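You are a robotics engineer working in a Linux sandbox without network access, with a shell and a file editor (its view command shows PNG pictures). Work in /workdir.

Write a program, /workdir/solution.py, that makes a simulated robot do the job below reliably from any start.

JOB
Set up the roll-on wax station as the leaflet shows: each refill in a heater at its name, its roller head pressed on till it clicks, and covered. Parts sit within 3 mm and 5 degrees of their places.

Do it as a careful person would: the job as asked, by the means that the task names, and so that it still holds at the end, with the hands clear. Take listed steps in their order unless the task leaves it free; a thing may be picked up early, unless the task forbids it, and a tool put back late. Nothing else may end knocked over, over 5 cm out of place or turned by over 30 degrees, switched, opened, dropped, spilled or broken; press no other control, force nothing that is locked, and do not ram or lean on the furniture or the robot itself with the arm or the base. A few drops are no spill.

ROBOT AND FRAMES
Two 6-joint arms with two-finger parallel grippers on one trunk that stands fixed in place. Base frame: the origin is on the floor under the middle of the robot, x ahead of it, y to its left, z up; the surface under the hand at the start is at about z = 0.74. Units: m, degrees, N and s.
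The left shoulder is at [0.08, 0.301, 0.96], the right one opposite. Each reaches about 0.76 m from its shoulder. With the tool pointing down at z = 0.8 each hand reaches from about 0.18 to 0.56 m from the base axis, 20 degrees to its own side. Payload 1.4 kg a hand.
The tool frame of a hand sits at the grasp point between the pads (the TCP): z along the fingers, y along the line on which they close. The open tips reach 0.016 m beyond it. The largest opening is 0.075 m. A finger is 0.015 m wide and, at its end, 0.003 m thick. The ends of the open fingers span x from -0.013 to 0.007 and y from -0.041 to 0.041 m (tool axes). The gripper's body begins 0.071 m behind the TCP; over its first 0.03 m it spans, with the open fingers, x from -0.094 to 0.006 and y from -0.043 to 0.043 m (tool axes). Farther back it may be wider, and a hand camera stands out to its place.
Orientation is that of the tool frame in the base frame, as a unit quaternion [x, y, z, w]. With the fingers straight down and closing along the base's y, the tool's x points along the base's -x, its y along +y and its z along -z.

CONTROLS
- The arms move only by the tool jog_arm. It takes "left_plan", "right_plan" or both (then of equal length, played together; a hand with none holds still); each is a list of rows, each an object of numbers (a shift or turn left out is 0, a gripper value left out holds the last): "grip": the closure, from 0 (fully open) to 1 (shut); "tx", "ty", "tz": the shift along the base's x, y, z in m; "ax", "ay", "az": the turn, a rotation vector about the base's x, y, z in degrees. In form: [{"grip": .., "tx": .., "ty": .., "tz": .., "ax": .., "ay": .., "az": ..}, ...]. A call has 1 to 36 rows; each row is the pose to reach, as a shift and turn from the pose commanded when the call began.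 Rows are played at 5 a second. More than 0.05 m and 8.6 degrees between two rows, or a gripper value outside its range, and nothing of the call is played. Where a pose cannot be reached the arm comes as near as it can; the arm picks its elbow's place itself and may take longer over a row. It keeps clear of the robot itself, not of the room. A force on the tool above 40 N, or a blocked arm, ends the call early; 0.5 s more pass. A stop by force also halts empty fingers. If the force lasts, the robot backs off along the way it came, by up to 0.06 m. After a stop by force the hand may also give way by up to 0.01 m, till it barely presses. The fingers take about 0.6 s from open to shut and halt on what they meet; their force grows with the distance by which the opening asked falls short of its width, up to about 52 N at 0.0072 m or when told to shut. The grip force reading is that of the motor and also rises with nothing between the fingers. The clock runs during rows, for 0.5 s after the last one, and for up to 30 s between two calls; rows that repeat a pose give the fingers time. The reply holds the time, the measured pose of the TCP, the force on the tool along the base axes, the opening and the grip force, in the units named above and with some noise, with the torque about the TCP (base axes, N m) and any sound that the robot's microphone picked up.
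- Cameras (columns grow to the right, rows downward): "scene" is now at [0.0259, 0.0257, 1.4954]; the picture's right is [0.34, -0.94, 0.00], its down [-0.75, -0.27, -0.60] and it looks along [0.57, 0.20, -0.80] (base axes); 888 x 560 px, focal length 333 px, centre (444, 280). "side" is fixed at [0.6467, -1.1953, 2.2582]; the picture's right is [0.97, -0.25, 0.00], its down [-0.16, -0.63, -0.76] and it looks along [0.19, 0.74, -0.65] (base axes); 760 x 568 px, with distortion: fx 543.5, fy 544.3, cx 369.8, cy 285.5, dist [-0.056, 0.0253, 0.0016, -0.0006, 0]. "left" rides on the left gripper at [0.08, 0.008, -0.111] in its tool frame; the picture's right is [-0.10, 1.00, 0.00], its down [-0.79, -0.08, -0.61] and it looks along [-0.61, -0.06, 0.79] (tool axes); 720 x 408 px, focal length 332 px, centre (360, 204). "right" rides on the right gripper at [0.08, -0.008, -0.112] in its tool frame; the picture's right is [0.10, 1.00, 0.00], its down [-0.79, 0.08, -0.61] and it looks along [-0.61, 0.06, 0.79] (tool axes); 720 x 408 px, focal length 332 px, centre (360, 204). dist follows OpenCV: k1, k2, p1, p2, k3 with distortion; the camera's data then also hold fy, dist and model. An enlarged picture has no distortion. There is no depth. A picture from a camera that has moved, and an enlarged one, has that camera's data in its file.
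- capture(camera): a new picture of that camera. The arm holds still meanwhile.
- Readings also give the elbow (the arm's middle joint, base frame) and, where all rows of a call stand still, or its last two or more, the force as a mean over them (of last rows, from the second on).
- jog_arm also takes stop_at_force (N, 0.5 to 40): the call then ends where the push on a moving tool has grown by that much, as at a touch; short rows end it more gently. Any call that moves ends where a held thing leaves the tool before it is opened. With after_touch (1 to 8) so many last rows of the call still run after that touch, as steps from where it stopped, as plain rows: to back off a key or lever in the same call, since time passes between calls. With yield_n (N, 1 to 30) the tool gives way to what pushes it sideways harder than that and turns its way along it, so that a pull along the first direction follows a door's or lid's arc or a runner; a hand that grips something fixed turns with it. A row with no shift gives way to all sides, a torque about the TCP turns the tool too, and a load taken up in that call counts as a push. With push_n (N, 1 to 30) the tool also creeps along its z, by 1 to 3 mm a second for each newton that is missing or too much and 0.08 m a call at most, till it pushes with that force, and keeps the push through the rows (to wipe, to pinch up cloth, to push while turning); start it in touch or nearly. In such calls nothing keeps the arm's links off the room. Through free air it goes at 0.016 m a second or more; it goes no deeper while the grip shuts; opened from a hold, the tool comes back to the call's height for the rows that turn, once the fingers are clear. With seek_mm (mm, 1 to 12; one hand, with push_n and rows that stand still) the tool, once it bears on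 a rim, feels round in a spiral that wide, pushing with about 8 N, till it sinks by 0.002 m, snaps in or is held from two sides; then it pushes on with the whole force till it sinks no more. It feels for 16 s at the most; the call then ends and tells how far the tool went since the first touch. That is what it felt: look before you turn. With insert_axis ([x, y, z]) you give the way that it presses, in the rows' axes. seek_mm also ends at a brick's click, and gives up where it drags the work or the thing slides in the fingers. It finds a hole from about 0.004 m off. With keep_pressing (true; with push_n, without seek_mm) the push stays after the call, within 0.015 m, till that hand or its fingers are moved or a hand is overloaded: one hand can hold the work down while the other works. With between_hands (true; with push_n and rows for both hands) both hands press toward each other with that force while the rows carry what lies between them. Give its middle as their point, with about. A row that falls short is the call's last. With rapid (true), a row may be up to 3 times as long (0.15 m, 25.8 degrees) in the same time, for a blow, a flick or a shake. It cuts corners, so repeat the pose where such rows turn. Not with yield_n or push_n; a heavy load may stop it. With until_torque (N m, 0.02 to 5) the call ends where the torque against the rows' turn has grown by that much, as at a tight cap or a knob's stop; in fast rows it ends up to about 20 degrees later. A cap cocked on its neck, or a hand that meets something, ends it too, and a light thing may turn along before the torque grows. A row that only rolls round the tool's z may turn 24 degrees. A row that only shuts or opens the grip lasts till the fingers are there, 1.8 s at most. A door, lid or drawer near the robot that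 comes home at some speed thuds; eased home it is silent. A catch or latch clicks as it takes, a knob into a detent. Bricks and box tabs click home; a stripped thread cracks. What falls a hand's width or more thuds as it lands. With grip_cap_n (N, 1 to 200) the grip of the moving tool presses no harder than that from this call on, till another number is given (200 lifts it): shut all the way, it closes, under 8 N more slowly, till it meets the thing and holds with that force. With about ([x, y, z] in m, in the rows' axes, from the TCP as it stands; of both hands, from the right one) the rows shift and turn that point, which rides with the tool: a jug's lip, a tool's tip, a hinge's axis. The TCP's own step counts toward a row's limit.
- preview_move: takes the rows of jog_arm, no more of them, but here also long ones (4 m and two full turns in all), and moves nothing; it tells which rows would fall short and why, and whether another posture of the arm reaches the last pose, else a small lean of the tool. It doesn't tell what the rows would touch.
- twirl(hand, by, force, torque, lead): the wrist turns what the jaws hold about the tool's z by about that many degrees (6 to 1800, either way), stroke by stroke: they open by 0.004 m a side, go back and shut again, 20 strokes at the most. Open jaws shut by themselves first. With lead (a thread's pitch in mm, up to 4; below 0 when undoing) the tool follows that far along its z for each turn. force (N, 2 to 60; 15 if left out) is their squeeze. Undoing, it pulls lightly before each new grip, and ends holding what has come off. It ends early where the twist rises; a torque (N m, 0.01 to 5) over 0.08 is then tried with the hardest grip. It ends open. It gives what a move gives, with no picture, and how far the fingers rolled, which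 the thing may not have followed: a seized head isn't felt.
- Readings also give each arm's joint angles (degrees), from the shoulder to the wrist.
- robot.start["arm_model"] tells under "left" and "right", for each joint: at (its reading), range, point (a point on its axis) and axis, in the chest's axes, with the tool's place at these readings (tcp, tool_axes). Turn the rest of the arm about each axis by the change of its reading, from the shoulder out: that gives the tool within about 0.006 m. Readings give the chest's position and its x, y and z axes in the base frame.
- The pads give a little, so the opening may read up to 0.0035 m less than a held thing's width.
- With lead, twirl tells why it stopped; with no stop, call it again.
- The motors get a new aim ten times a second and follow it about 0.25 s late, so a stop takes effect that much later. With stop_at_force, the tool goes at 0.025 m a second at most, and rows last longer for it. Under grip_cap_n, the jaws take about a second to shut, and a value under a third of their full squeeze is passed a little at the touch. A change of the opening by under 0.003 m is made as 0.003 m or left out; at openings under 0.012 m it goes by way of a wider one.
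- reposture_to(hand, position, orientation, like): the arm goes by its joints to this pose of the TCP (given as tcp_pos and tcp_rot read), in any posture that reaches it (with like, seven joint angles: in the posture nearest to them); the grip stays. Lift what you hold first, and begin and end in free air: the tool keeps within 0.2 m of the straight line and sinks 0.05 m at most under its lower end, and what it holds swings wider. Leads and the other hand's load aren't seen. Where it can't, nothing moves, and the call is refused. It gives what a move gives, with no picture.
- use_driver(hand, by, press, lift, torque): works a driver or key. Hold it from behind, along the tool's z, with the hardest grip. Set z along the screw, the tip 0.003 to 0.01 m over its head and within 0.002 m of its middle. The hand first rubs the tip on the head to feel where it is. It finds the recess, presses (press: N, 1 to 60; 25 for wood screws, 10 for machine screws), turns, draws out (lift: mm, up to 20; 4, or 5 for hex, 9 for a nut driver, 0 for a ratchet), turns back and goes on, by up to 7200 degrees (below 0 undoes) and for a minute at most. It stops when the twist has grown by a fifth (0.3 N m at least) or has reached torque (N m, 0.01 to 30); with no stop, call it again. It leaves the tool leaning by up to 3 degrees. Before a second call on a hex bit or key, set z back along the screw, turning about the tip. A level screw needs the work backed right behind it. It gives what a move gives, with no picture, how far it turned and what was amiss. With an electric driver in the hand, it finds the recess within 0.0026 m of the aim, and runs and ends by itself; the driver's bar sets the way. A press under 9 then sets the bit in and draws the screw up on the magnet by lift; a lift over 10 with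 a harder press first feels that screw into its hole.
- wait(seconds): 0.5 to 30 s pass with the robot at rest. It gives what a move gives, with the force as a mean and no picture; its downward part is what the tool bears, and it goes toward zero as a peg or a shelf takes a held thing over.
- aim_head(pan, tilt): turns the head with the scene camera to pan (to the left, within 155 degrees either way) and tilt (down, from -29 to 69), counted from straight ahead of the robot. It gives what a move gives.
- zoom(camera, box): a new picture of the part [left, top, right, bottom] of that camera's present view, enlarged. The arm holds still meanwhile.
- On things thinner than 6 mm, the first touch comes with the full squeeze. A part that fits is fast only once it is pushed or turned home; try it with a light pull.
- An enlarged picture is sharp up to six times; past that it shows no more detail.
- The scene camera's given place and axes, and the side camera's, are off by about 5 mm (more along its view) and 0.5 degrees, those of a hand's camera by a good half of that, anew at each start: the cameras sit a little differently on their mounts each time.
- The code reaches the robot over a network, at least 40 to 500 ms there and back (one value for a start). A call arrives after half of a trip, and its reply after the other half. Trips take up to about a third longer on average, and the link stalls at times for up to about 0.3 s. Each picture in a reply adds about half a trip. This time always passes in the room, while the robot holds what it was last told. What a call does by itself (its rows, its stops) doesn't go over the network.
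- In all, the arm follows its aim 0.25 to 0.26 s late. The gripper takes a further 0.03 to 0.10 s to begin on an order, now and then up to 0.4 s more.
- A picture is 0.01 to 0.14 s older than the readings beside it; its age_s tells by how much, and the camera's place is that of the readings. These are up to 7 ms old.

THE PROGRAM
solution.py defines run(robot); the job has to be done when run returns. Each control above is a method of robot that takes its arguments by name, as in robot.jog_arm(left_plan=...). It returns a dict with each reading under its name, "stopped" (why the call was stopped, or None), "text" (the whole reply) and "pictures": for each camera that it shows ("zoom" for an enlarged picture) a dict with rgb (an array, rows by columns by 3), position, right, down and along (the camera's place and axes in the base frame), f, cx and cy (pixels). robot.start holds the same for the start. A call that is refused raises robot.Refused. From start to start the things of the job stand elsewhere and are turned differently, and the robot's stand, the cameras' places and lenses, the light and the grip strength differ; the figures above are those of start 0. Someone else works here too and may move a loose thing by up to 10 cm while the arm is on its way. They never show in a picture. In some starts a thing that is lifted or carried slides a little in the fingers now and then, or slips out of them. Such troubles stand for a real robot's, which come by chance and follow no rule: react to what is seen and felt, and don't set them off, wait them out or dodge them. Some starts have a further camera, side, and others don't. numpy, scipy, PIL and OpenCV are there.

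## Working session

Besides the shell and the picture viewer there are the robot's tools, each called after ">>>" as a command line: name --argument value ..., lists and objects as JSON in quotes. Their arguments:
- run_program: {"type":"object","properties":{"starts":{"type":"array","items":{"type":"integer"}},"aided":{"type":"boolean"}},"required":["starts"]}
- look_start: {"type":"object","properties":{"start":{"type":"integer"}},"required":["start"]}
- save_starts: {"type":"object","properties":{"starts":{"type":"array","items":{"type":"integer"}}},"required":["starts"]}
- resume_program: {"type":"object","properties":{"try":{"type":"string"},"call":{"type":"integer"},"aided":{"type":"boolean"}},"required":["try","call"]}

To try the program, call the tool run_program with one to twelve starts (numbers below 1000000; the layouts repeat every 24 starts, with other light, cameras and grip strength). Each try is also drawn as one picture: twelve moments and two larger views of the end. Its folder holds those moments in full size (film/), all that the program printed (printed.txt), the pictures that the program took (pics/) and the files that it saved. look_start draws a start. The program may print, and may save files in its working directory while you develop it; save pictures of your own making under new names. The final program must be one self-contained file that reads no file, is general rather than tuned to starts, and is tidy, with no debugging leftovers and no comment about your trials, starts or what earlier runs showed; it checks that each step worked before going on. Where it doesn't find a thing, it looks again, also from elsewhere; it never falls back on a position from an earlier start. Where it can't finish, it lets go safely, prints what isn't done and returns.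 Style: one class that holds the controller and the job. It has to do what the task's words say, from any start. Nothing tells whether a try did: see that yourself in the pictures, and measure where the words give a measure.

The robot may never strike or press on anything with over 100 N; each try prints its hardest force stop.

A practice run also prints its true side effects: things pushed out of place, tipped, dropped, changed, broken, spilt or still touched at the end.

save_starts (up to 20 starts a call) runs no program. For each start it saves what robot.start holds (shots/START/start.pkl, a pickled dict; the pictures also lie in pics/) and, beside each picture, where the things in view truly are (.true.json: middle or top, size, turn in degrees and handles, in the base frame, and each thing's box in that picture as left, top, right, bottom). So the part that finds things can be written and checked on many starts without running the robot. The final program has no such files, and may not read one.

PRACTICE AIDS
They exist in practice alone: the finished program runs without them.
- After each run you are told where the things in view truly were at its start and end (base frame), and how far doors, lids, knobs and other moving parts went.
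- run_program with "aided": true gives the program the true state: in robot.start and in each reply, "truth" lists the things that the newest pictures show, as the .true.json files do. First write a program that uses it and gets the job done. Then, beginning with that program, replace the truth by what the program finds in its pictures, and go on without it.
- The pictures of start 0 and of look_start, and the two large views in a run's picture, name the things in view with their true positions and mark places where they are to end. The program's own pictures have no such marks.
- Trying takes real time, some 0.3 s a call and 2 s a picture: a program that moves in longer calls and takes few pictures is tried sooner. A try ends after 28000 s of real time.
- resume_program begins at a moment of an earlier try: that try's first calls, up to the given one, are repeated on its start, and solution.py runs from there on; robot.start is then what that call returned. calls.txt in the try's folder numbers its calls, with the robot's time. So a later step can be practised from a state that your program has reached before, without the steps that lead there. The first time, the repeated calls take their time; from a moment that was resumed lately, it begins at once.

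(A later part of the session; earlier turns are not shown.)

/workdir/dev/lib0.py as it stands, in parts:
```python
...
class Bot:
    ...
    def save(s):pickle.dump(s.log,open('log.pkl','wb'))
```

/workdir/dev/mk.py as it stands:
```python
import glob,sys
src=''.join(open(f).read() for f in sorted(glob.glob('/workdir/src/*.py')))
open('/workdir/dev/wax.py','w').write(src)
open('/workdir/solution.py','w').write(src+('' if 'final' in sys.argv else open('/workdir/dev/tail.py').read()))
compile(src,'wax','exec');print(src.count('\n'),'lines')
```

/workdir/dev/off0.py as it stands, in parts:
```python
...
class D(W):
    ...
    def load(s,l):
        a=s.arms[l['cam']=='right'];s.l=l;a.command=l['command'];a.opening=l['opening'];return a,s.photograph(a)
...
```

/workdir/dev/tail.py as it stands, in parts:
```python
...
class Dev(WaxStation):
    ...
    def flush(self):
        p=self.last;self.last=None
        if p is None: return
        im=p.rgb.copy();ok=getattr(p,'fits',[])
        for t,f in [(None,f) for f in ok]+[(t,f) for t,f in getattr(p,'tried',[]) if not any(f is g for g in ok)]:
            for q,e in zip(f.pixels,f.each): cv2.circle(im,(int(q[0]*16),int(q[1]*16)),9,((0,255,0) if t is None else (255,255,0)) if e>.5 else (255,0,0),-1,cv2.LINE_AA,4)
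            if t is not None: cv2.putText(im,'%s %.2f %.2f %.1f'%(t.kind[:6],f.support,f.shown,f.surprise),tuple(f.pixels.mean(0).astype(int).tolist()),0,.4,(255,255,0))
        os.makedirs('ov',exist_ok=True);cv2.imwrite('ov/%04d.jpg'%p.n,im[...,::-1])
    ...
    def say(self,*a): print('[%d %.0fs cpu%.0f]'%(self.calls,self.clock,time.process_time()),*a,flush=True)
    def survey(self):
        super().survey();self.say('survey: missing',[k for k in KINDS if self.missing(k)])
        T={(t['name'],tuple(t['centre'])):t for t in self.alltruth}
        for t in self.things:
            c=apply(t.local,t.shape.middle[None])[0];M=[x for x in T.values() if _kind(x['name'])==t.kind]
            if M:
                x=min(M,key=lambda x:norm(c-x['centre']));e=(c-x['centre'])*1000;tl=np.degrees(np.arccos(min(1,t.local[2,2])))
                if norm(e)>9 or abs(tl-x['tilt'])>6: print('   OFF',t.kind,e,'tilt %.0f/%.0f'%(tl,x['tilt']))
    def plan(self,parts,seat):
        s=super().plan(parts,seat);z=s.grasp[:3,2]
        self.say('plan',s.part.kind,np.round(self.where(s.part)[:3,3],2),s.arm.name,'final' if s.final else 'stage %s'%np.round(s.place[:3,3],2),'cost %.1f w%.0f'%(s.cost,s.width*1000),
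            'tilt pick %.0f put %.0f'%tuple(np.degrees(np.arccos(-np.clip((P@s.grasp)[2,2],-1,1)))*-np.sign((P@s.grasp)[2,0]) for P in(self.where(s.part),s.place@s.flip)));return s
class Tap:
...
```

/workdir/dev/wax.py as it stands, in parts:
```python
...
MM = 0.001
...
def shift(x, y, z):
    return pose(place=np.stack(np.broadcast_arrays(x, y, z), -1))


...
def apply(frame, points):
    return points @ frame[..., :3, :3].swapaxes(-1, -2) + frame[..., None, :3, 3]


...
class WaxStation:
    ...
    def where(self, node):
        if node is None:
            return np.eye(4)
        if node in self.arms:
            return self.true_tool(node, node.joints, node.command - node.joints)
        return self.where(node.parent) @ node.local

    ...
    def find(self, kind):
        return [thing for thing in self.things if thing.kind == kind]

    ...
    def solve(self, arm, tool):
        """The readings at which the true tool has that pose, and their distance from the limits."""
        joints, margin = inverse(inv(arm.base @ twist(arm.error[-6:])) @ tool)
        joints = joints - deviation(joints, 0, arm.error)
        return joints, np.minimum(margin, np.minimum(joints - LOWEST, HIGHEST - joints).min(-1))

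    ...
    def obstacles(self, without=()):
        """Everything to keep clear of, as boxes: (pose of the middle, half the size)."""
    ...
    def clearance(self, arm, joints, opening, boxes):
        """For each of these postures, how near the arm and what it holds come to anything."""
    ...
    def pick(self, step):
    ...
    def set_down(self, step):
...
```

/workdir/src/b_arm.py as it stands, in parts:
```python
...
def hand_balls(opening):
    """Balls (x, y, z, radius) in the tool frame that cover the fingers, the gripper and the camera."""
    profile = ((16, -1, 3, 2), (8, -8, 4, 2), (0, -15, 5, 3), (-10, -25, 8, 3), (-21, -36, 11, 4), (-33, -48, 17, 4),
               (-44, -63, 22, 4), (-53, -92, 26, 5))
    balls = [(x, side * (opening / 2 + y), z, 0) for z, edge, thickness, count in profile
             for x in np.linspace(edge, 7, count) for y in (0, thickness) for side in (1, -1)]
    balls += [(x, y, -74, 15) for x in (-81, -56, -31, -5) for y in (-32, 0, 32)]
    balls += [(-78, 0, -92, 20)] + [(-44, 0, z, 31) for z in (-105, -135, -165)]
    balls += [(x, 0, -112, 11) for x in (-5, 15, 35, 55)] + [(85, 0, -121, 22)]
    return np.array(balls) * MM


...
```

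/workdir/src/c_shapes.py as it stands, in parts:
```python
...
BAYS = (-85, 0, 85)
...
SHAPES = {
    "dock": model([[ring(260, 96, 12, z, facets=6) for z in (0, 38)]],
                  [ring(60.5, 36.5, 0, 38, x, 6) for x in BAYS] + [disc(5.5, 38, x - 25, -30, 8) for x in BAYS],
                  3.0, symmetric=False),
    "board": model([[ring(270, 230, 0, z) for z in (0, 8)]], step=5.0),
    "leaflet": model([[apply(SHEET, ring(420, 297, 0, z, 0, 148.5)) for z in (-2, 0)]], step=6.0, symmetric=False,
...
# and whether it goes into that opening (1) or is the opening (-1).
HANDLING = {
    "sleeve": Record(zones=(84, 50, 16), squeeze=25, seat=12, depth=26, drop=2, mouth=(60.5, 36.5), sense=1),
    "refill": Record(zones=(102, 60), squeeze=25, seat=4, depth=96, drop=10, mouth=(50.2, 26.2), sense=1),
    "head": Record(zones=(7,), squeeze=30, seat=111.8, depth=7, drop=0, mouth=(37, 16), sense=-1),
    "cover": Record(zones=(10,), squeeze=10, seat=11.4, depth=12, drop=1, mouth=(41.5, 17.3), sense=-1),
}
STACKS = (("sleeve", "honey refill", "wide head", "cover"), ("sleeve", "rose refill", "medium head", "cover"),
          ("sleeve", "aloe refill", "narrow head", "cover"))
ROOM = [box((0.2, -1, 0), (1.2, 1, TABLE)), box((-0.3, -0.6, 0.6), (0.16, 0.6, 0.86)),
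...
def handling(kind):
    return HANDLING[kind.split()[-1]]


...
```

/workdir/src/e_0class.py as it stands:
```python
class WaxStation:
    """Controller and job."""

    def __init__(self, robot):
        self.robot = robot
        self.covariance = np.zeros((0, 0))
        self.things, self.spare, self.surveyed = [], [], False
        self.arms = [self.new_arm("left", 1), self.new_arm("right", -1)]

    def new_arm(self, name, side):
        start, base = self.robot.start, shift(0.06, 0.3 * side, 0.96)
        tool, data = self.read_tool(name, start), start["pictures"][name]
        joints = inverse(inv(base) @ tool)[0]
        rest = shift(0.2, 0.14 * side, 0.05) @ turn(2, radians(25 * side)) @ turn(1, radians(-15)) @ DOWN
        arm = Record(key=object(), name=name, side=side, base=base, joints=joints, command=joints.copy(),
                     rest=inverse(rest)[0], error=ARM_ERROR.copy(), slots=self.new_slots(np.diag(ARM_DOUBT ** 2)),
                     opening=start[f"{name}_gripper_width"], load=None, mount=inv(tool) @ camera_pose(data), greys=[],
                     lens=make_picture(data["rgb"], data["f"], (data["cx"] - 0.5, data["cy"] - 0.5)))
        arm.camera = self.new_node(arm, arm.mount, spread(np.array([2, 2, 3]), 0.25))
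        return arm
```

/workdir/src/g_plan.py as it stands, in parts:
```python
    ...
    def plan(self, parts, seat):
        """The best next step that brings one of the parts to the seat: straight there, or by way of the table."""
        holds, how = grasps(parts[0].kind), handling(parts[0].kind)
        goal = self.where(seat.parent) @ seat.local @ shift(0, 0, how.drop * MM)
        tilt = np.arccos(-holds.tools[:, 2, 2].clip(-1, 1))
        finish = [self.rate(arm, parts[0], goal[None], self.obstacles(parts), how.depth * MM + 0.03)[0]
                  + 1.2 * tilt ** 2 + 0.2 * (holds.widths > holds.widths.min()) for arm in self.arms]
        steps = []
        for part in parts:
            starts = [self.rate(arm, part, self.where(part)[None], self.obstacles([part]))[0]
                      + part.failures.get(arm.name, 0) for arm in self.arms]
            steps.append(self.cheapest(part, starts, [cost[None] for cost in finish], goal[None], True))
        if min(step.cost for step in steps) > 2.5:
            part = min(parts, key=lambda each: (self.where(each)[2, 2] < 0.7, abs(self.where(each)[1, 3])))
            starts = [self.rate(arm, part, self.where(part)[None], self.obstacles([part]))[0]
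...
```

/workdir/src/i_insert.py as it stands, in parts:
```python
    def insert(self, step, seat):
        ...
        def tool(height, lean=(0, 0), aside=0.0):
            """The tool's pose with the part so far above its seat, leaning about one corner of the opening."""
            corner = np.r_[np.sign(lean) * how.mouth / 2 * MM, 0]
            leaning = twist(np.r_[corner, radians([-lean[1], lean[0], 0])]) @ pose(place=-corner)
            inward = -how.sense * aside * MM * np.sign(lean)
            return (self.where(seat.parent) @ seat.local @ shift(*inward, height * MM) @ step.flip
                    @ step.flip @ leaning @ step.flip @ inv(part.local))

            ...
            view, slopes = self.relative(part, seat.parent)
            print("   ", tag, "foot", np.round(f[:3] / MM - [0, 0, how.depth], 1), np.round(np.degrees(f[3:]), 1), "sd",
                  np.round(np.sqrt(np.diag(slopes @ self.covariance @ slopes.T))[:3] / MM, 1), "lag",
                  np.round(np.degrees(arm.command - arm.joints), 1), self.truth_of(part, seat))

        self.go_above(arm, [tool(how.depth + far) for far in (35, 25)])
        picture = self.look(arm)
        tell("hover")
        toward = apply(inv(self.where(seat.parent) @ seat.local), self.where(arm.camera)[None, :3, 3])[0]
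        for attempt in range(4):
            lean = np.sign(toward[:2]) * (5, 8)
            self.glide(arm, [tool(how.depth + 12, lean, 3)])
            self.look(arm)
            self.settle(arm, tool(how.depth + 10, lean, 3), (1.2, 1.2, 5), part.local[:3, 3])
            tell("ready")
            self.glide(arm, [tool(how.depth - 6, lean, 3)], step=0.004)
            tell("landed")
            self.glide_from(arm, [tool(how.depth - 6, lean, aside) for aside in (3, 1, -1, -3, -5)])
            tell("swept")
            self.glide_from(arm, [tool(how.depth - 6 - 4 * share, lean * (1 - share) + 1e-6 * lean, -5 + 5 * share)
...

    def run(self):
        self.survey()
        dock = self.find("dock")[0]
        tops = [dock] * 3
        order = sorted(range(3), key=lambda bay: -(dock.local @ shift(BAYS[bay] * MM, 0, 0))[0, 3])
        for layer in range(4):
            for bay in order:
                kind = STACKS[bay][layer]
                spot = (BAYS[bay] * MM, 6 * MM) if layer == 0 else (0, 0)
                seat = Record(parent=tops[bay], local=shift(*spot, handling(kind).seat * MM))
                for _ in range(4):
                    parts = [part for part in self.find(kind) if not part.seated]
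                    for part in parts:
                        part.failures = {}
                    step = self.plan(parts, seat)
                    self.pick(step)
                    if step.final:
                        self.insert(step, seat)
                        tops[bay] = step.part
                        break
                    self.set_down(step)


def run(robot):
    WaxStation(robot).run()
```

```bash
cd /workdir && sed -i 's|side \* (opening / 2 + y), z, 0)|side * (opening / MM / 2 + y), z, 0)|' src/b_arm.py && python3 dev/mk.py && OMP_NUM_THREADS=1 python3 dev/off7.py 1 2 3 | cut -c1-150
```

```text
1289 lines
010_start0
[0 0s cpu0] plan sleeve [0.39 0.27 0.75] left final cost 0.8 w35 tilt pick 35 put 35
[0 0s cpu0] plan sleeve [0.49 0.36 0.75] left final cost 0.2 w35 tilt pick 15 put 15
[0 0s cpu1] plan sleeve [0.58 0.35 0.75] left final cost 0.3 w35 tilt pick 20 put 20
[0 0s cpu2] plan aloe refill [ 0.49 -0.29  0.75] right stage [0.36 0.17 0.74] cost 2.8 w49 tilt pick 30 put 30
[0 0s cpu2] plan aloe refill [0.36 0.17 0.74] left final cost 1.4 w25 tilt pick 45 put 45
[0 0s cpu2] plan rose refill [ 0.55 -0.21  0.75] right final cost 2.0 w49 tilt pick 45 put 45
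[0 0s cpu2] plan honey refill [ 0.5  -0.14  0.75] right final cost 1.1 w49 tilt pick 30 put 30
[0 0s cpu4] plan narrow head [ 0.44 -0.19  0.76] right stage [ 0.48 -0.24  0.76] cost 4.6 w49 tilt pick -3 put -3
[0 0s cpu5] plan narrow head [ 0.48 -0.24  0.76] right final cost 3.1 w49 tilt pick -38 put 70
[0 0s cpu7] plan medium head [ 0.38 -0.14  0.76] right stage [ 0.43 -0.12  0.76] cost 4.3 w49 tilt pick -3 put -3
[0 0s cpu9] plan medium head [ 0.43 -0.12  0.76] left final cost 2.7 w49 tilt pick 53 put -55
[0 0s cpu11] plan wide head [ 0.33 -0.24  0.76] right final cost 3.8 w49 tilt pick -33 put 75
[0 0s cpu11] plan cover [0.41 0.35 0.75] left final cost 2.7 w25 tilt pick 40 put 40
[0 0s cpu11] plan cover [0.36 0.5  0.75] left final cost 1.7 w49 tilt pick -19 put -20
[0 0s cpu11] plan cover [0.36 0.45 0.75] left final cost 1.5 w25 tilt pick 10 put 10
010_start2
[0 0s cpu12] plan sleeve [0.52 0.24 0.75] left final cost 0.3 w35 tilt pick 20 put 20
[0 0s cpu12] plan sleeve [0.39 0.24 0.75] left final cost 0.0 w35 tilt pick -0 put 0
[0 0s cpu14] plan sleeve [0.33 0.4  0.76] left stage [0.46 0.37 0.77] cost 2.9 w59 tilt pick -0 put 0
[0 0s cpu14] plan sleeve [0.46 0.37 0.77] left final cost 1.7 w59 tilt pick -40 put 50
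[0 0s cpu14] plan aloe refill [ 0.47 -0.36  0.75] right final cost 1.7 w25 tilt pick 50 put 50
[0 0s cpu14] plan rose refill [ 0.53 -0.32  0.75] right final cost 1.3 w25 tilt pick 35 put 35
[0 0s cpu14] plan honey refill [ 0.57 -0.25  0.75] right final cost 1.3 w25 tilt pick 30 put 30
[0 0s cpu15] plan narrow head [ 0.34 -0.31  0.76] right stage [0.37 0.16 0.76] cost 5.7 w49 tilt pick 24 put 23
[0 0s cpu17] plan narrow head [0.37 0.16 0.76] left final cost 3.4 w49 tilt pick -38 put 70
[0 0s cpu19] plan medium head [ 0.45 -0.26  0.76] right stage [0.37 0.16 0.76] cost 5.6 w49 tilt pick 23 put 23
[0 0s cpu20] plan medium head [0.37 0.16 0.76] left final cost 3.4 w49 tilt pick -38 put 70
[0 0s cpu22] plan wide head [ 0.35 -0.36  0.76] right stage [ 0.45 -0.38  0.75] cost 4.3 w49 tilt pick -28 put 52
[0 0s cpu22] plan wide head [ 0.45 -0.38  0.75] right final cost 1.7 w49 tilt pick 0 put -0
[0 0s cpu22] plan cover [0.39 0.32 0.75] left final cost 1.4 w25 tilt pick -20 put -20
[0 0s cpu22] plan cover [0.51 0.43 0.75] left final cost 1.5 w49 tilt pick 15 put 15
[0 0s cpu22] plan cover [0.45 0.24 0.75] left final cost 1.7 w49 tilt pick 11 put 10
010_start3
[0 0s cpu22] plan sleeve [0.53 0.34 0.75] left final cost 1.9 w59 tilt pick 50 put 50
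[0 0s cpu22] plan sleeve [0.63 0.37 0.75] left final cost 1.2 w59 tilt pick 40 put 40
[0 0s cpu24] plan sleeve [0.38 0.31 0.76] left stage [0.42 0.08 0.74] cost 2.6 w59 tilt pick 35 put -55
[0 0s cpu24] plan sleeve [0.42 0.08 0.74] left final cost 0.8 w59 tilt pick 25 put 25
[0 0s cpu25] plan honey refill [ 0.58 -0.23  0.75] right stage [ 0.51 -0.14  0.74] cost 4.2 w49 tilt pick 25 put 25
[0 0s cpu26] plan honey refill [ 0.51 -0.14  0.74] left final cost 2.8 w49 tilt pick 60 put 60
[0 0s cpu26] plan rose refill [ 0.58 -0.32  0.75] right stage [ 0.51 -0.14  0.74] cost 2.5 w49 tilt pick 25 put 25
[0 0s cpu27] plan rose refill [ 0.51 -0.14  0.74] right final cost 1.1 w25 tilt pick 40 put 40
[0 0s cpu27] plan aloe refill [ 0.53 -0.36  0.75] right final cost 0.5 w25 tilt pick 25 put 25
[0 0s cpu28] plan wide head [ 0.4  -0.38  0.77] right stage [0.43 0.09 0.76] cost 6.1 w49 tilt pick 53 put 18
[0 0s cpu30] plan wide head [0.43 0.09 0.76] left final cost 3.4 w49 tilt pick -38 put 70
[0 0s cpu31] plan medium head [ 0.48 -0.23  0.75] right stage [0.42 0.08 0.74] cost 6.7 w49 tilt pick -0 put -14
[0 0s cpu32] plan medium head [0.42 0.08 0.74] left final cost 3.0 w25 tilt pick -35 put -35
[0 0s cpu34] plan narrow head [ 0.42 -0.28  0.76] right stage [ 0.51 -0.37  0.76] cost 5.7 w49 tilt pick -3 put -3
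[0 0s cpu36] plan narrow head [ 0.51 -0.37  0.76] right stage [ 0.51 -0.37  0.75] cost 4.2 w49 tilt pick 43 put -37
[0 0s cpu36] plan narrow head [ 0.51 -0.37  0.75] right final cost 1.9 w25 tilt pick 10 put 10
[0 0s cpu36] plan cover [0.45 0.42 0.75] left final cost 3.9 w49 tilt pick 55 put 55
[0 0s cpu37] plan cover [0.51 0.28 0.75] left final cost 3.0 w49 tilt pick 41 put 40
[0 0s cpu37] plan cover [0.45 0.19 0.75] left final cost 2.4 w49 tilt pick 30 put 30
```

>>> run_program --starts '[0]' --aided true

```text
start 0: the program ran to its end; ended at 392 s after 253 calls; force stops 0; side effects: wax head2 is still touched; picture: runs/011_start0/film.png
truly, at the start (base frame, m): wax heater dock middle [0.486, 0.042, 0.759], turned -8.0 degrees; heater sleeve middle [0.493, 0.363, 0.798], turned -71.0 degrees; honey wax refill middle [0.501, -0.137, 0.807], turned -88.0 degrees; roller cover middle [0.362, 0.498, 0.76], turned -136.0 degrees; heater sleeve middle [0.39, 0.268, 0.798], turned -162.0 degrees; rose wax refill middle [0.547, -0.212, 0.807], turned -93.0 degrees; roller cover middle [0.36, 0.444, 0.76], turned 39.0 degrees; heater sleeve middle [0.581, 0.348, 0.798], turned 172.0 degrees; aloe wax refill middle [0.491, -0.288, 0.807], turned -84.0 degrees; roller cover middle [0.413, 0.35, 0.76], turned -91.0 degrees; wide roller head middle [0.343, -0.241, 0.751], turned 76.0 degrees; medium roller head middle [0.395, -0.14, 0.759], turned 75.0 degrees; narrow roller head middle [0.451, -0.196, 0.759], turned 83.0 degrees; right wax station board middle [0.492, -0.209, 0.748], turned -93.0 degrees; left wax station board middle [0.475, 0.403, 0.744], turned -80.0 degrees
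truly, at the end (base frame, m): wax heater dock middle [0.485, 0.043, 0.759], turned -8.0 degrees; heater sleeve middle [0.485, 0.048, 0.804], turned -8.0 degrees; honey wax refill middle [0.401, 0.059, 0.825], turned -9.0 degrees; roller cover middle [0.362, 0.498, 0.76], turned -136.0 degrees; heater sleeve middle [0.57, 0.038, 0.804], turned 172.0 degrees; rose wax refill middle [0.485, 0.049, 0.825], turned -8.0 degrees; roller cover middle [0.36, 0.444, 0.76], turned 39.0 degrees; heater sleeve middle [0.402, 0.06, 0.804], turned 171.0 degrees; aloe wax refill middle [0.57, 0.038, 0.825], turned -8.0 degrees; roller cover middle [0.413, 0.35, 0.76], turned -91.0 degrees; wide roller head middle [0.343, -0.241, 0.751], turned 76.0 degrees; medium roller head middle [0.395, -0.14, 0.759], turned 75.0 degrees; narrow roller head middle [0.574, 0.034, 0.912], turned 172.0 degrees; wax station leaflet middle [0.76, 0.132, 0.873], turned -86.0 degrees; right wax station board middle [0.492, -0.209, 0.748], turned -93.0 degrees; left wax station board middle [0.475, 0.403, 0.744], turned -80.0 degrees
-7.3 -6.1 -0.1] sd [0.7 0.8 0.7] lag [-0.4  0.2 -0.5  0.1  0.5  0.6] T[0.491, 0.035, 0.904] y-7 t12
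    straight foot [  0.5   3.7 -18.1] [ 0.7 -0.5 -0.2] sd [0.9 0.8 0.8] lag [ 0.3  0.5 -1.1  0.6 -0.2  0.2] T[0.485, 0.046, 0.897] y-8 t2
    seen foot [  1.    3.3 -17.1] [ 0.6 -0.6 -0.1] sd [0.3 0.5 0.3] lag [ 0.4  0.2 -0.6  0.2 -0.4  0.1] T[0.485, 0.046, 0.897] y-8 t2
    down foot [  0.6   1.8 -88. ] [ 0.6 -0.3 -0.1] sd [0.9 0.8 0.8] lag [ 0.2  0.6  1.6 -1.9 -0.  -0.4] T[0.485, 0.047, 0.826] y-8 t2
    after True [-0.1 -1.2 12.3] T[0.485, 0.049, 0.825] y-8 t0
[210 326s cpu41] plan honey refill [ 0.51 -0.14  0.75] right final cost 1.1 w49 tilt pick 36 put 35
    hover foot [-1.2 -3.9 28.8] [-0.9  0.2  0.3] sd [0.4 0.6 0.4] lag [ 0.1  0.6 -0.8 -0.1  0.8  0.4] T[0.401, 0.055, 0.944] y-9 t1
    ready foot [-1.4  2.  13.8] [ 7.8  4.6 -0.1] sd [0.5 0.6 0.5] lag [ 0.2 -1.4 -0.4 -1.   0.8  0.2] T[0.406, 0.052, 0.927] y-9 t9
    landed foot [-3.3  2.2 -1.5] [ 7.9  5.  -0.3] sd [0.6 0.7 0.6] lag [-0.1  0.1  0.4 -0.5  0.6 -0.1] T[0.404, 0.053, 0.912] y-9 t10
    swept foot [ 0.  -2.9 -6.9] [7.9 5.7 0.3] sd [0.7 0.7 0.6] lag [-0.6  0.6 -1.   0.9  0.   0.6] T[0.407, 0.046, 0.906] y-8 t10
    straight foot [ -0.7  -1.5 -15.9] [-0.2  0.3 -0.1] sd [0.8 0.8 0.7] lag [ 0.3  0.9 -1.5  1.3 -0.4 -0.3] T[0.402, 0.057, 0.898] y-9 t1
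    seen foot [ -1.3  -1.8 -15.9] [-0.3  0.4 -0. ] sd [0.3 0.4 0.3] lag [ 0.3  0.8 -1.4  1.1 -0.6 -0.4] T[0.402, 0.057, 0.898] y-9 t1
    down foot [ -1.6   0.4 -88.5] [-0.4  0.2  0. ] sd [0.8 0.8 0.7] lag [ 0.   0.6  1.1 -1.2 -0.1 -0.2] T[0.401, 0.059, 0.826] y-9 t0
    after True [-0.4 -0.4 11.1] T[0.401, 0.059, 0.825] y-9 t0
[237 363s cpu44] plan narrow head [ 0.44 -0.2   0.77] right final cost 5.5 w49 tilt pick -12 put 95
    hover foot [ 1.3 -1.2 31.8] [ 0.4 -0.5  0.3] sd [0.3 0.5 0.4] lag [ 0.1  0.5  0.5 -0.3  0.3  0.3] T[0.569, 0.04, 0.931] y172 t1
    ready foot [-2.6  2.7 11.9] [-7.7 -5.2  0. ] sd [0.3 0.5 0.4] lag [-0.3  0.8  0.2 -1.4 -0.6 -0.8] T[0.574, 0.034, 0.912] y172 t10
Traceback (most recent call last):
  File "solution.py", line 1282, in run
    self.insert(step, seat)
    ~~~~~~~~~~~^^^^^^^^^^^^
  File "solution.py", line 1223, in insert
    self.glide(arm, [tool(how.depth - 6, lean, 3)], step=0.004)
    ~~~~~~~~~~^^^^^^^^^^^^^^^^^^^^^^^^^^^^^^^^^^^^^^^^^^^^^^^^^
  File "solution.py", line 1011, in glide
    raise Setback(f"the {arm.name} arm does not reach")
<run_path>.Setback: the right arm does not reach
[253 392s cpu45] end
```

View /workdir/runs/011_start0/film.png

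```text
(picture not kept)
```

```bash
cd /workdir && head -50 runs/011_start0/printed.txt | cut -c1-170
```

```text
[81 150s cpu33] survey: missing []
   OFF dock [ 9.55 -3.34  3.51] tilt 0/0
   OFF board [-14.1   16.57  -0.07] tilt 0/0
   OFF board [13.54 -2.66  4.6 ] tilt 0/0
   OFF sleeve [13.53 -3.93  5.03] tilt 0/0
   OFF sleeve [12.15 -2.03  4.16] tilt 0/0
   OFF sleeve [13.41 -2.59  4.96] tilt 0/0
   OFF honey refill [ 8.54 -4.24  4.49] tilt 1/0
   OFF narrow head [ 7.41 -4.05  3.52] tilt 108/108
   OFF rose refill [ 8.38 -4.94  4.57] tilt 2/0
   OFF cover [13.99 -0.33  3.57] tilt 0/0
   OFF cover [13.22 -1.76  3.5 ] tilt 0/0
   OFF cover [15.38 -0.84  4.25] tilt 1/0
[81 150s cpu33] plan sleeve [0.4  0.27 0.75] left final cost 0.9 w35 tilt pick 35 put 35
    hover foot [-7.   1.6 26.4] [0.2 0.4 0.1] sd [1.  0.9 1. ] lag [-0.1  1.2 -2.1  0.3 -0.4 -0.7] T[0.566, 0.04, 0.853] y173 t2
    ready foot [ 1.9 -1.6 12.3] [-7.8 -4.9  0. ] sd [1.  0.9 1.1] lag [ 0.2 -1.8 -1.  -1.4  0.3  0.4] T[0.57, 0.042, 0.839] y173 t8
    landed foot [-0.1 -2.  -8.8] [-7.7 -4.3  0. ] sd [1.  0.9 1. ] lag [-0.1  0.3  0.3 -0.3 -0.3  0.4] T[0.569, 0.042, 0.818] y173 t8
    swept foot [ 0.6  0.5 -2.8] [-8.7 -5.9 -0.2] sd [1.1 1.  1.1] lag [ 0.3 -1.8  0.9  1.  -0.1 -0.6] T[0.569, 0.045, 0.823] y172 t9
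    straight foot [  0.9   0.6 -15.4] [-0.3 -0.2 -0. ] sd [1.  0.9 1. ] lag [-0.4  0.9 -1.7  2.   0.7 -0.3] T[0.573, 0.038, 0.811] y173 t4
    seen foot [  0.8   0.6 -15.2] [-0.2 -0.2  0.1] sd [1.  0.9 1. ] lag [-0.3  0.8 -1.5  1.8  0.5 -0.4] T[0.573, 0.038, 0.811] y173 t4
    down foot [ -0.4  -0.4 -21.5] [-0.1 -0.3 -0. ] sd [0.9 0.9 1. ] lag [-0.2  1.8 -0.1 -0.4  0.3 -0.2] T[0.573, 0.037, 0.806] y173 t4
    after True [84.3  6.9 15.1] T[0.57, 0.038, 0.804] y172 t0
[105 181s cpu34] plan sleeve [0.51 0.36 0.75] left final cost 0.3 w35 tilt pick 20 put 20
    hover foot [-2.5  0.6 28.6] [ 0.1  1.  -0.7] sd [0.3 0.2 0.3] lag [-0.3  0.1 -0.1 -1.1  0.7  0.7] T[0.486, 0.049, 0.853] y-7 t1
    ready foot [-1.7 -1.   9.9] [-7.8 -4.1  0.2] sd [0.6 0.5 0.5] lag [ 0.2 -1.6 -0.9 -0.9  0.4  0.4] T[0.483, 0.054, 0.834] y-6 t9
    landed foot [-1.6 -0.1 -6.2] [-7.5 -4.  -0.2] sd [0.7 0.6 0.5] lag [-0.2  0.5  0.4 -1.   0.3  0. ] T[0.484, 0.055, 0.818] y-7 t9
    swept foot [-1.1  0.2 -2.7] [-8.8 -5.6 -0.4] sd [0.8 0.6 0.5] lag [ 0.4 -1.5  0.6  0.7  0.1 -0.3] T[0.482, 0.056, 0.821] y-7 t10
    straight foot [ -2.   -0.4 -15.4] [-0.1  0.2 -0.2] sd [0.8 0.7 0.7] lag [-0.2  0.9 -1.6  1.5  0.6  0.4] T[0.486, 0.049, 0.81] y-7 t0
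    seen foot [ -1.6   0.2 -14.8] [-0.1  0.1 -0.2] sd [0.4 0.3 0.3] lag [-0.2  0.9 -1.5  1.4  0.5  0.4] T[0.486, 0.049, 0.81] y-7 t0
    down foot [ -2.2   0.5 -21.1] [-0.2  0.2 -0.1] sd [0.5 0.4 0.4] lag [-0.1  1.7  0.2 -1.1  0.6  0.4] T[0.486, 0.049, 0.804] y-7 t0
    after True [-0.5  6.9 14.5] T[0.486, 0.049, 0.804] y-7 t0
[132 215s cpu35] plan sleeve [0.59 0.34 0.75] left final cost 0.4 w35 tilt pick 25 put 25
    hover foot [-7.1  0.2 28.5] [ 1.6  1.4 -0.8] sd [0.4 0.3 0.3] lag [ 0.4 -0.  -0.3 -1.5 -0.3  0.3] T[0.397, 0.059, 0.855] y172 t2
    ready foot [ 3.3 -3.5 16.2] [-8.1 -5.1 -0.3] sd [0.6 0.5 0.4] lag [ 0.2 -1.2 -0.9 -0.9 -0.3 -0.2] T[0.403, 0.062, 0.843] y172 t9
    landed foot [-1.8  0.  -7.2] [-7.4 -4.1 -0.1] sd [0.7 0.6 0.5] lag [-0.   0.4  0.1 -0.6  0.2  0.5] T[0.399, 0.066, 0.819] y172 t8
    swept foot [-1.4  0.7 -1.2] [-8.7 -5.6 -0.1] sd [0.8 0.6 0.5] lag [ 0.4 -1.4  0.6  0.5 -0.2 -0.6] T[0.398, 0.068, 0.825] y172 t10
    straight foot [ -1.7   0.8 -15.9] [-0.1  0.3 -0. ] sd [0.8 0.7 0.6] lag [-0.3  0.6 -1.3  1.4  0.6  0.4] T[0.402, 0.06, 0.811] y172 t1
    seen foot [ -1.    1.  -15.6] [-0.   0.3 -0.1] sd [0.3 0.2 0.2] lag [-0.3  0.6 -1.2  1.3  0.6  0.4] T[0.402, 0.06, 0.811] y172 t1
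    down foot [ -0.2   0.5 -22.7] [-0.1 -0.  -0.2] sd [0.5 0.4 0.4] lag [-0.3  1.5  0.5 -0.9  0.6  0.6] T[0.403, 0.06, 0.804] y172 t1
    after True [-84.8   6.6  14.8] T[0.402, 0.06, 0.804] y172 t0
[159 250s cpu38] plan aloe refill [ 0.49 -0.29  0.75] right final cost 3.7 w49 tilt pick 71 put 70
    hover foot [-3.5 -4.2 24.6] [-1.2  1.1 -0.8] sd [1.1 1.  1.2] lag [ 0.2  1.1 -2.3  0.7  1.2  0.7] T[0.567, 0.036, 0.938] y-9 t2
    ready foot [-2.8  3.7 13.7] [8.2 5.  0.1] sd [1.1 1.  1.2] lag [-0.3  0.9 -1.4 -0.   1.2  0.6] T[0.571, 0.035, 0.927] y-7 t10
    landed foot [ 1.4  4.9 -0.8] [8.6 3.9 0.2] sd [1.1 1.  1.2] lag [ 0.1  0.8  0.3  1.  -0.3  0.4] T[0.574, 0.036, 0.913] y-7 t10
    swept foot [  0.5  -6.9 -12.8] [ 7.3  6.4 -0.2] sd [1.1 1.  1.2] lag [-0.3  0.3 -1.   0.2  0.5  0.4] T[0.574, 0.026, 0.901] y-8 t11
    straight foot [  0.5  -5.1 -17.8] [-1.1  0.5 -0.4] sd [1.1 1.  1.4] lag [ 0.3 -1.6 -0.1 -0.7  0.2 -0.3] T[0.57, 0.036, 0.897] y-8 t1
    seen foot [  1.2  -4.1 -15.3] [-0.6  0.5 -0.4] sd [0.6 0.8 0.8] lag [ 0.4 -1.8  0.3 -1.  -0.1 -0.3] T[0.57, 0.036, 0.897] y-8 t1
    down foot [  2.   -1.5 -87.9] [-0.5 -0.  -0.3] sd [1.  0.9 1. ] lag [ 0.3  0.7  1.4 -1.4  0.8 -0.6] T[0.571, 0.039, 0.826] y-8 t1
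    after True [ 0.4  1.8 12.7] T[0.57, 0.039, 0.825] y-8 t0
[186 290s cpu39] plan rose refill [ 0.56 -0.22  0.75] right final cost 2.3 w49 tilt pick 46 put 45
```

```bash
cd /workdir && python3 - <<'E'
import re
s=open('src/c_shapes.py').read()
a=s.index('HANDLING = {');b=s.index('STACKS =')
s=s[:a]+'''HANDLING = {
    "sleeve": Record(zones=(84, 50, 16), squeeze=25, seat=14, depth=24, drop=2, mouth=(60.5, 36.5), sense=1,
                     lean=(5, 8)),
    "refill": Record(zones=(102, 60), squeeze=25, seat=12, depth=88, drop=10, mouth=(50.2, 26.2), sense=1, lean=(5, 9)),
    "head": Record(zones=(7,), squeeze=30, seat=111.8, depth=7, drop=0, mouth=(37, 16), sense=-1, lean=(5, 11)),
    "cover": Record(zones=(10,), squeeze=10, seat=11.4, depth=12, drop=1, mouth=(41.5, 17.3), sense=-1, lean=(5, 5)),
}
'''+s[b:]
open('src/c_shapes.py','w').write(s)
s=open('src/i_insert.py').read()
s=s.replace('''            return (self.where(seat.parent) @ seat.local @ shift(*inward, height * MM) @ step.flip
                    @ step.flip @ leaning @ step.flip @ inv(part.local))''','''            return (self.where(seat.parent) @ seat.local @ shift(*inward, height * MM) @ leaning @ step.flip
                    @ inv(part.local))''')
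s=s.replace('''        toward = apply(inv(self.where(seat.parent) @ seat.local), self.where(arm.camera)[None, :3, 3])[0]
        for attempt in range(4):
            lean = np.sign(toward[:2]) * (5, 8)
''','''        leans = np.array([(1, 1), (-1, -1), (1, -1), (-1, 1)]) * how.lean
        joints, margin = self.solve(arm, np.array([tool(how.depth - 3, lean) for lean in leans]))
        arm.load = None
        gaps = self.clearance(arm, joints, arm.opening, self.obstacles([part]))
        arm.load = part
        leans = leans[np.argsort(-np.minimum(np.minimum(margin / radians(10), gaps / 0.01), 2))]
        print("    leans", leans[0], np.degrees(margin), gaps / MM)
        for attempt in range(4):
            lean = leans[0]
''')
a=s.index('    def run(self):')
s=s[:a]+'''    def open_seat(self):
        """The next place to fill: layer by layer, and the far bay first."""
        dock = self.find("dock")[0]
        bay = min(range(3), key=lambda each: (len(self.stacks[each]), -dock.local[0, 0] * BAYS[each]))
        stack = self.stacks[bay]
        if len(stack) == 4:
            return None
        kind = STACKS[bay][len(stack)]
        spot = (0, 0) if stack else (BAYS[bay] * MM, 6 * MM)
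        return Record(bay=bay, kind=kind, parent=(stack or [dock])[-1], local=shift(*spot, handling(kind).seat * MM))

    def run(self):
        self.survey()
        self.assemble()

    def assemble(self):
        while seat := self.open_seat():
            parts = [part for part in self.find(seat.kind) if part.parent is None]
            for part in parts:
                part.failures = {}
            step = self.plan(parts, seat)
            self.pick(step)
            if step.final:
                self.insert(step, seat)
                self.stacks[seat.bay].append(step.part)
            else:
                self.set_down(step)


def run(robot):
    WaxStation(robot).run()
'''
open('src/i_insert.py','w').write(s)
s=open('src/e_0class.py').read()
s=s.replace("self.things, self.spare, self.surveyed = [], [], False","self.things, self.spare, self.stacks, self.surveyed = [], [], ([], [], []), False")
open('src/e_0class.py','w').write(s)
s=open('src/g_plan.py').read()
s=s.replace("+ 1.2 * tilt ** 2 + 0.2","+ 1.2 * tilt ** 2 + 10 * np.maximum(tilt - 1.35, 0) + 0.2")
open('src/g_plan.py','w').write(s)
s=open('dev/tail.py').read()
s=s.replace("    def plan(self,parts,seat):\n","""    def save(self):
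        self.flush();os.makedirs('st',exist_ok=True);d={k:v for k,v in self.__dict__.items() if k not in('robot','alltruth')}
        sh={id(v):k for k,v in SHAPES.items()}
        class P(pickle.Pickler):
            def persistent_id(s,o): return sh.get(id(o))
        P(open('st/%04d.pkl'%self.calls,'wb')).dump(d)
    def restore(self,path):
        class U(pickle.Unpickler):
            def persistent_load(s,k): return SHAPES[k]
        self.__dict__.update(U(open(path,'rb')).load())
    def plan(self,parts,seat):
        if self.calls: self.save()
""")
a=s.index('def run(robot):')
s=s[:a]+'''def run(robot):
    tap=Tap(robot)
    if robot.start.get('clock',1)>0:
        d=Dev.__new__(Dev);d.robot=tap;d.restore(open('/workdir/dev/resume.txt').read().strip());job=d.assemble
    else: d=Dev(tap);job=d.run
    d.alltruth=tap.all
    try: job()
    except Exception: traceback.print_exc(limit=-3,file=__import__('sys').stdout)
    d.flush();d.say('end')
'''
open('dev/tail.py','w').write(s)
E
python3 dev/mk.py; python3 -c "
import pickle;d=pickle.load(open('/workdir/shots/0/start.pkl','rb'));print(d['clock'],list(d))"; head -5 runs/011_start0/calls.txt | cut -c1-200
```

```text
1302 lines
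0.0 ['stopped', 'text', 'clock', 'left_tcp_pos', 'left_tcp_rot', 'left_ft_force', 'left_torque', 'left_gripper_width', 'left_grip_force', 'left_joint angles', 'left_elbow', 'right_tcp_pos', 'right_tcp_rot', 'right_ft_force', 'right_torque', 'right_gripper_width', 'right_grip_force', 'right_joint angles', 'right_elbow', 'chest position', 'chest axes', 'head pan, tilt', 'pictures', 'arm_model']
1 2.1 s jog_arm
2 4.1 s jog_arm
3 7.6 s jog_arm
4 7.8 s capture
5 11.1 s jog_arm
```

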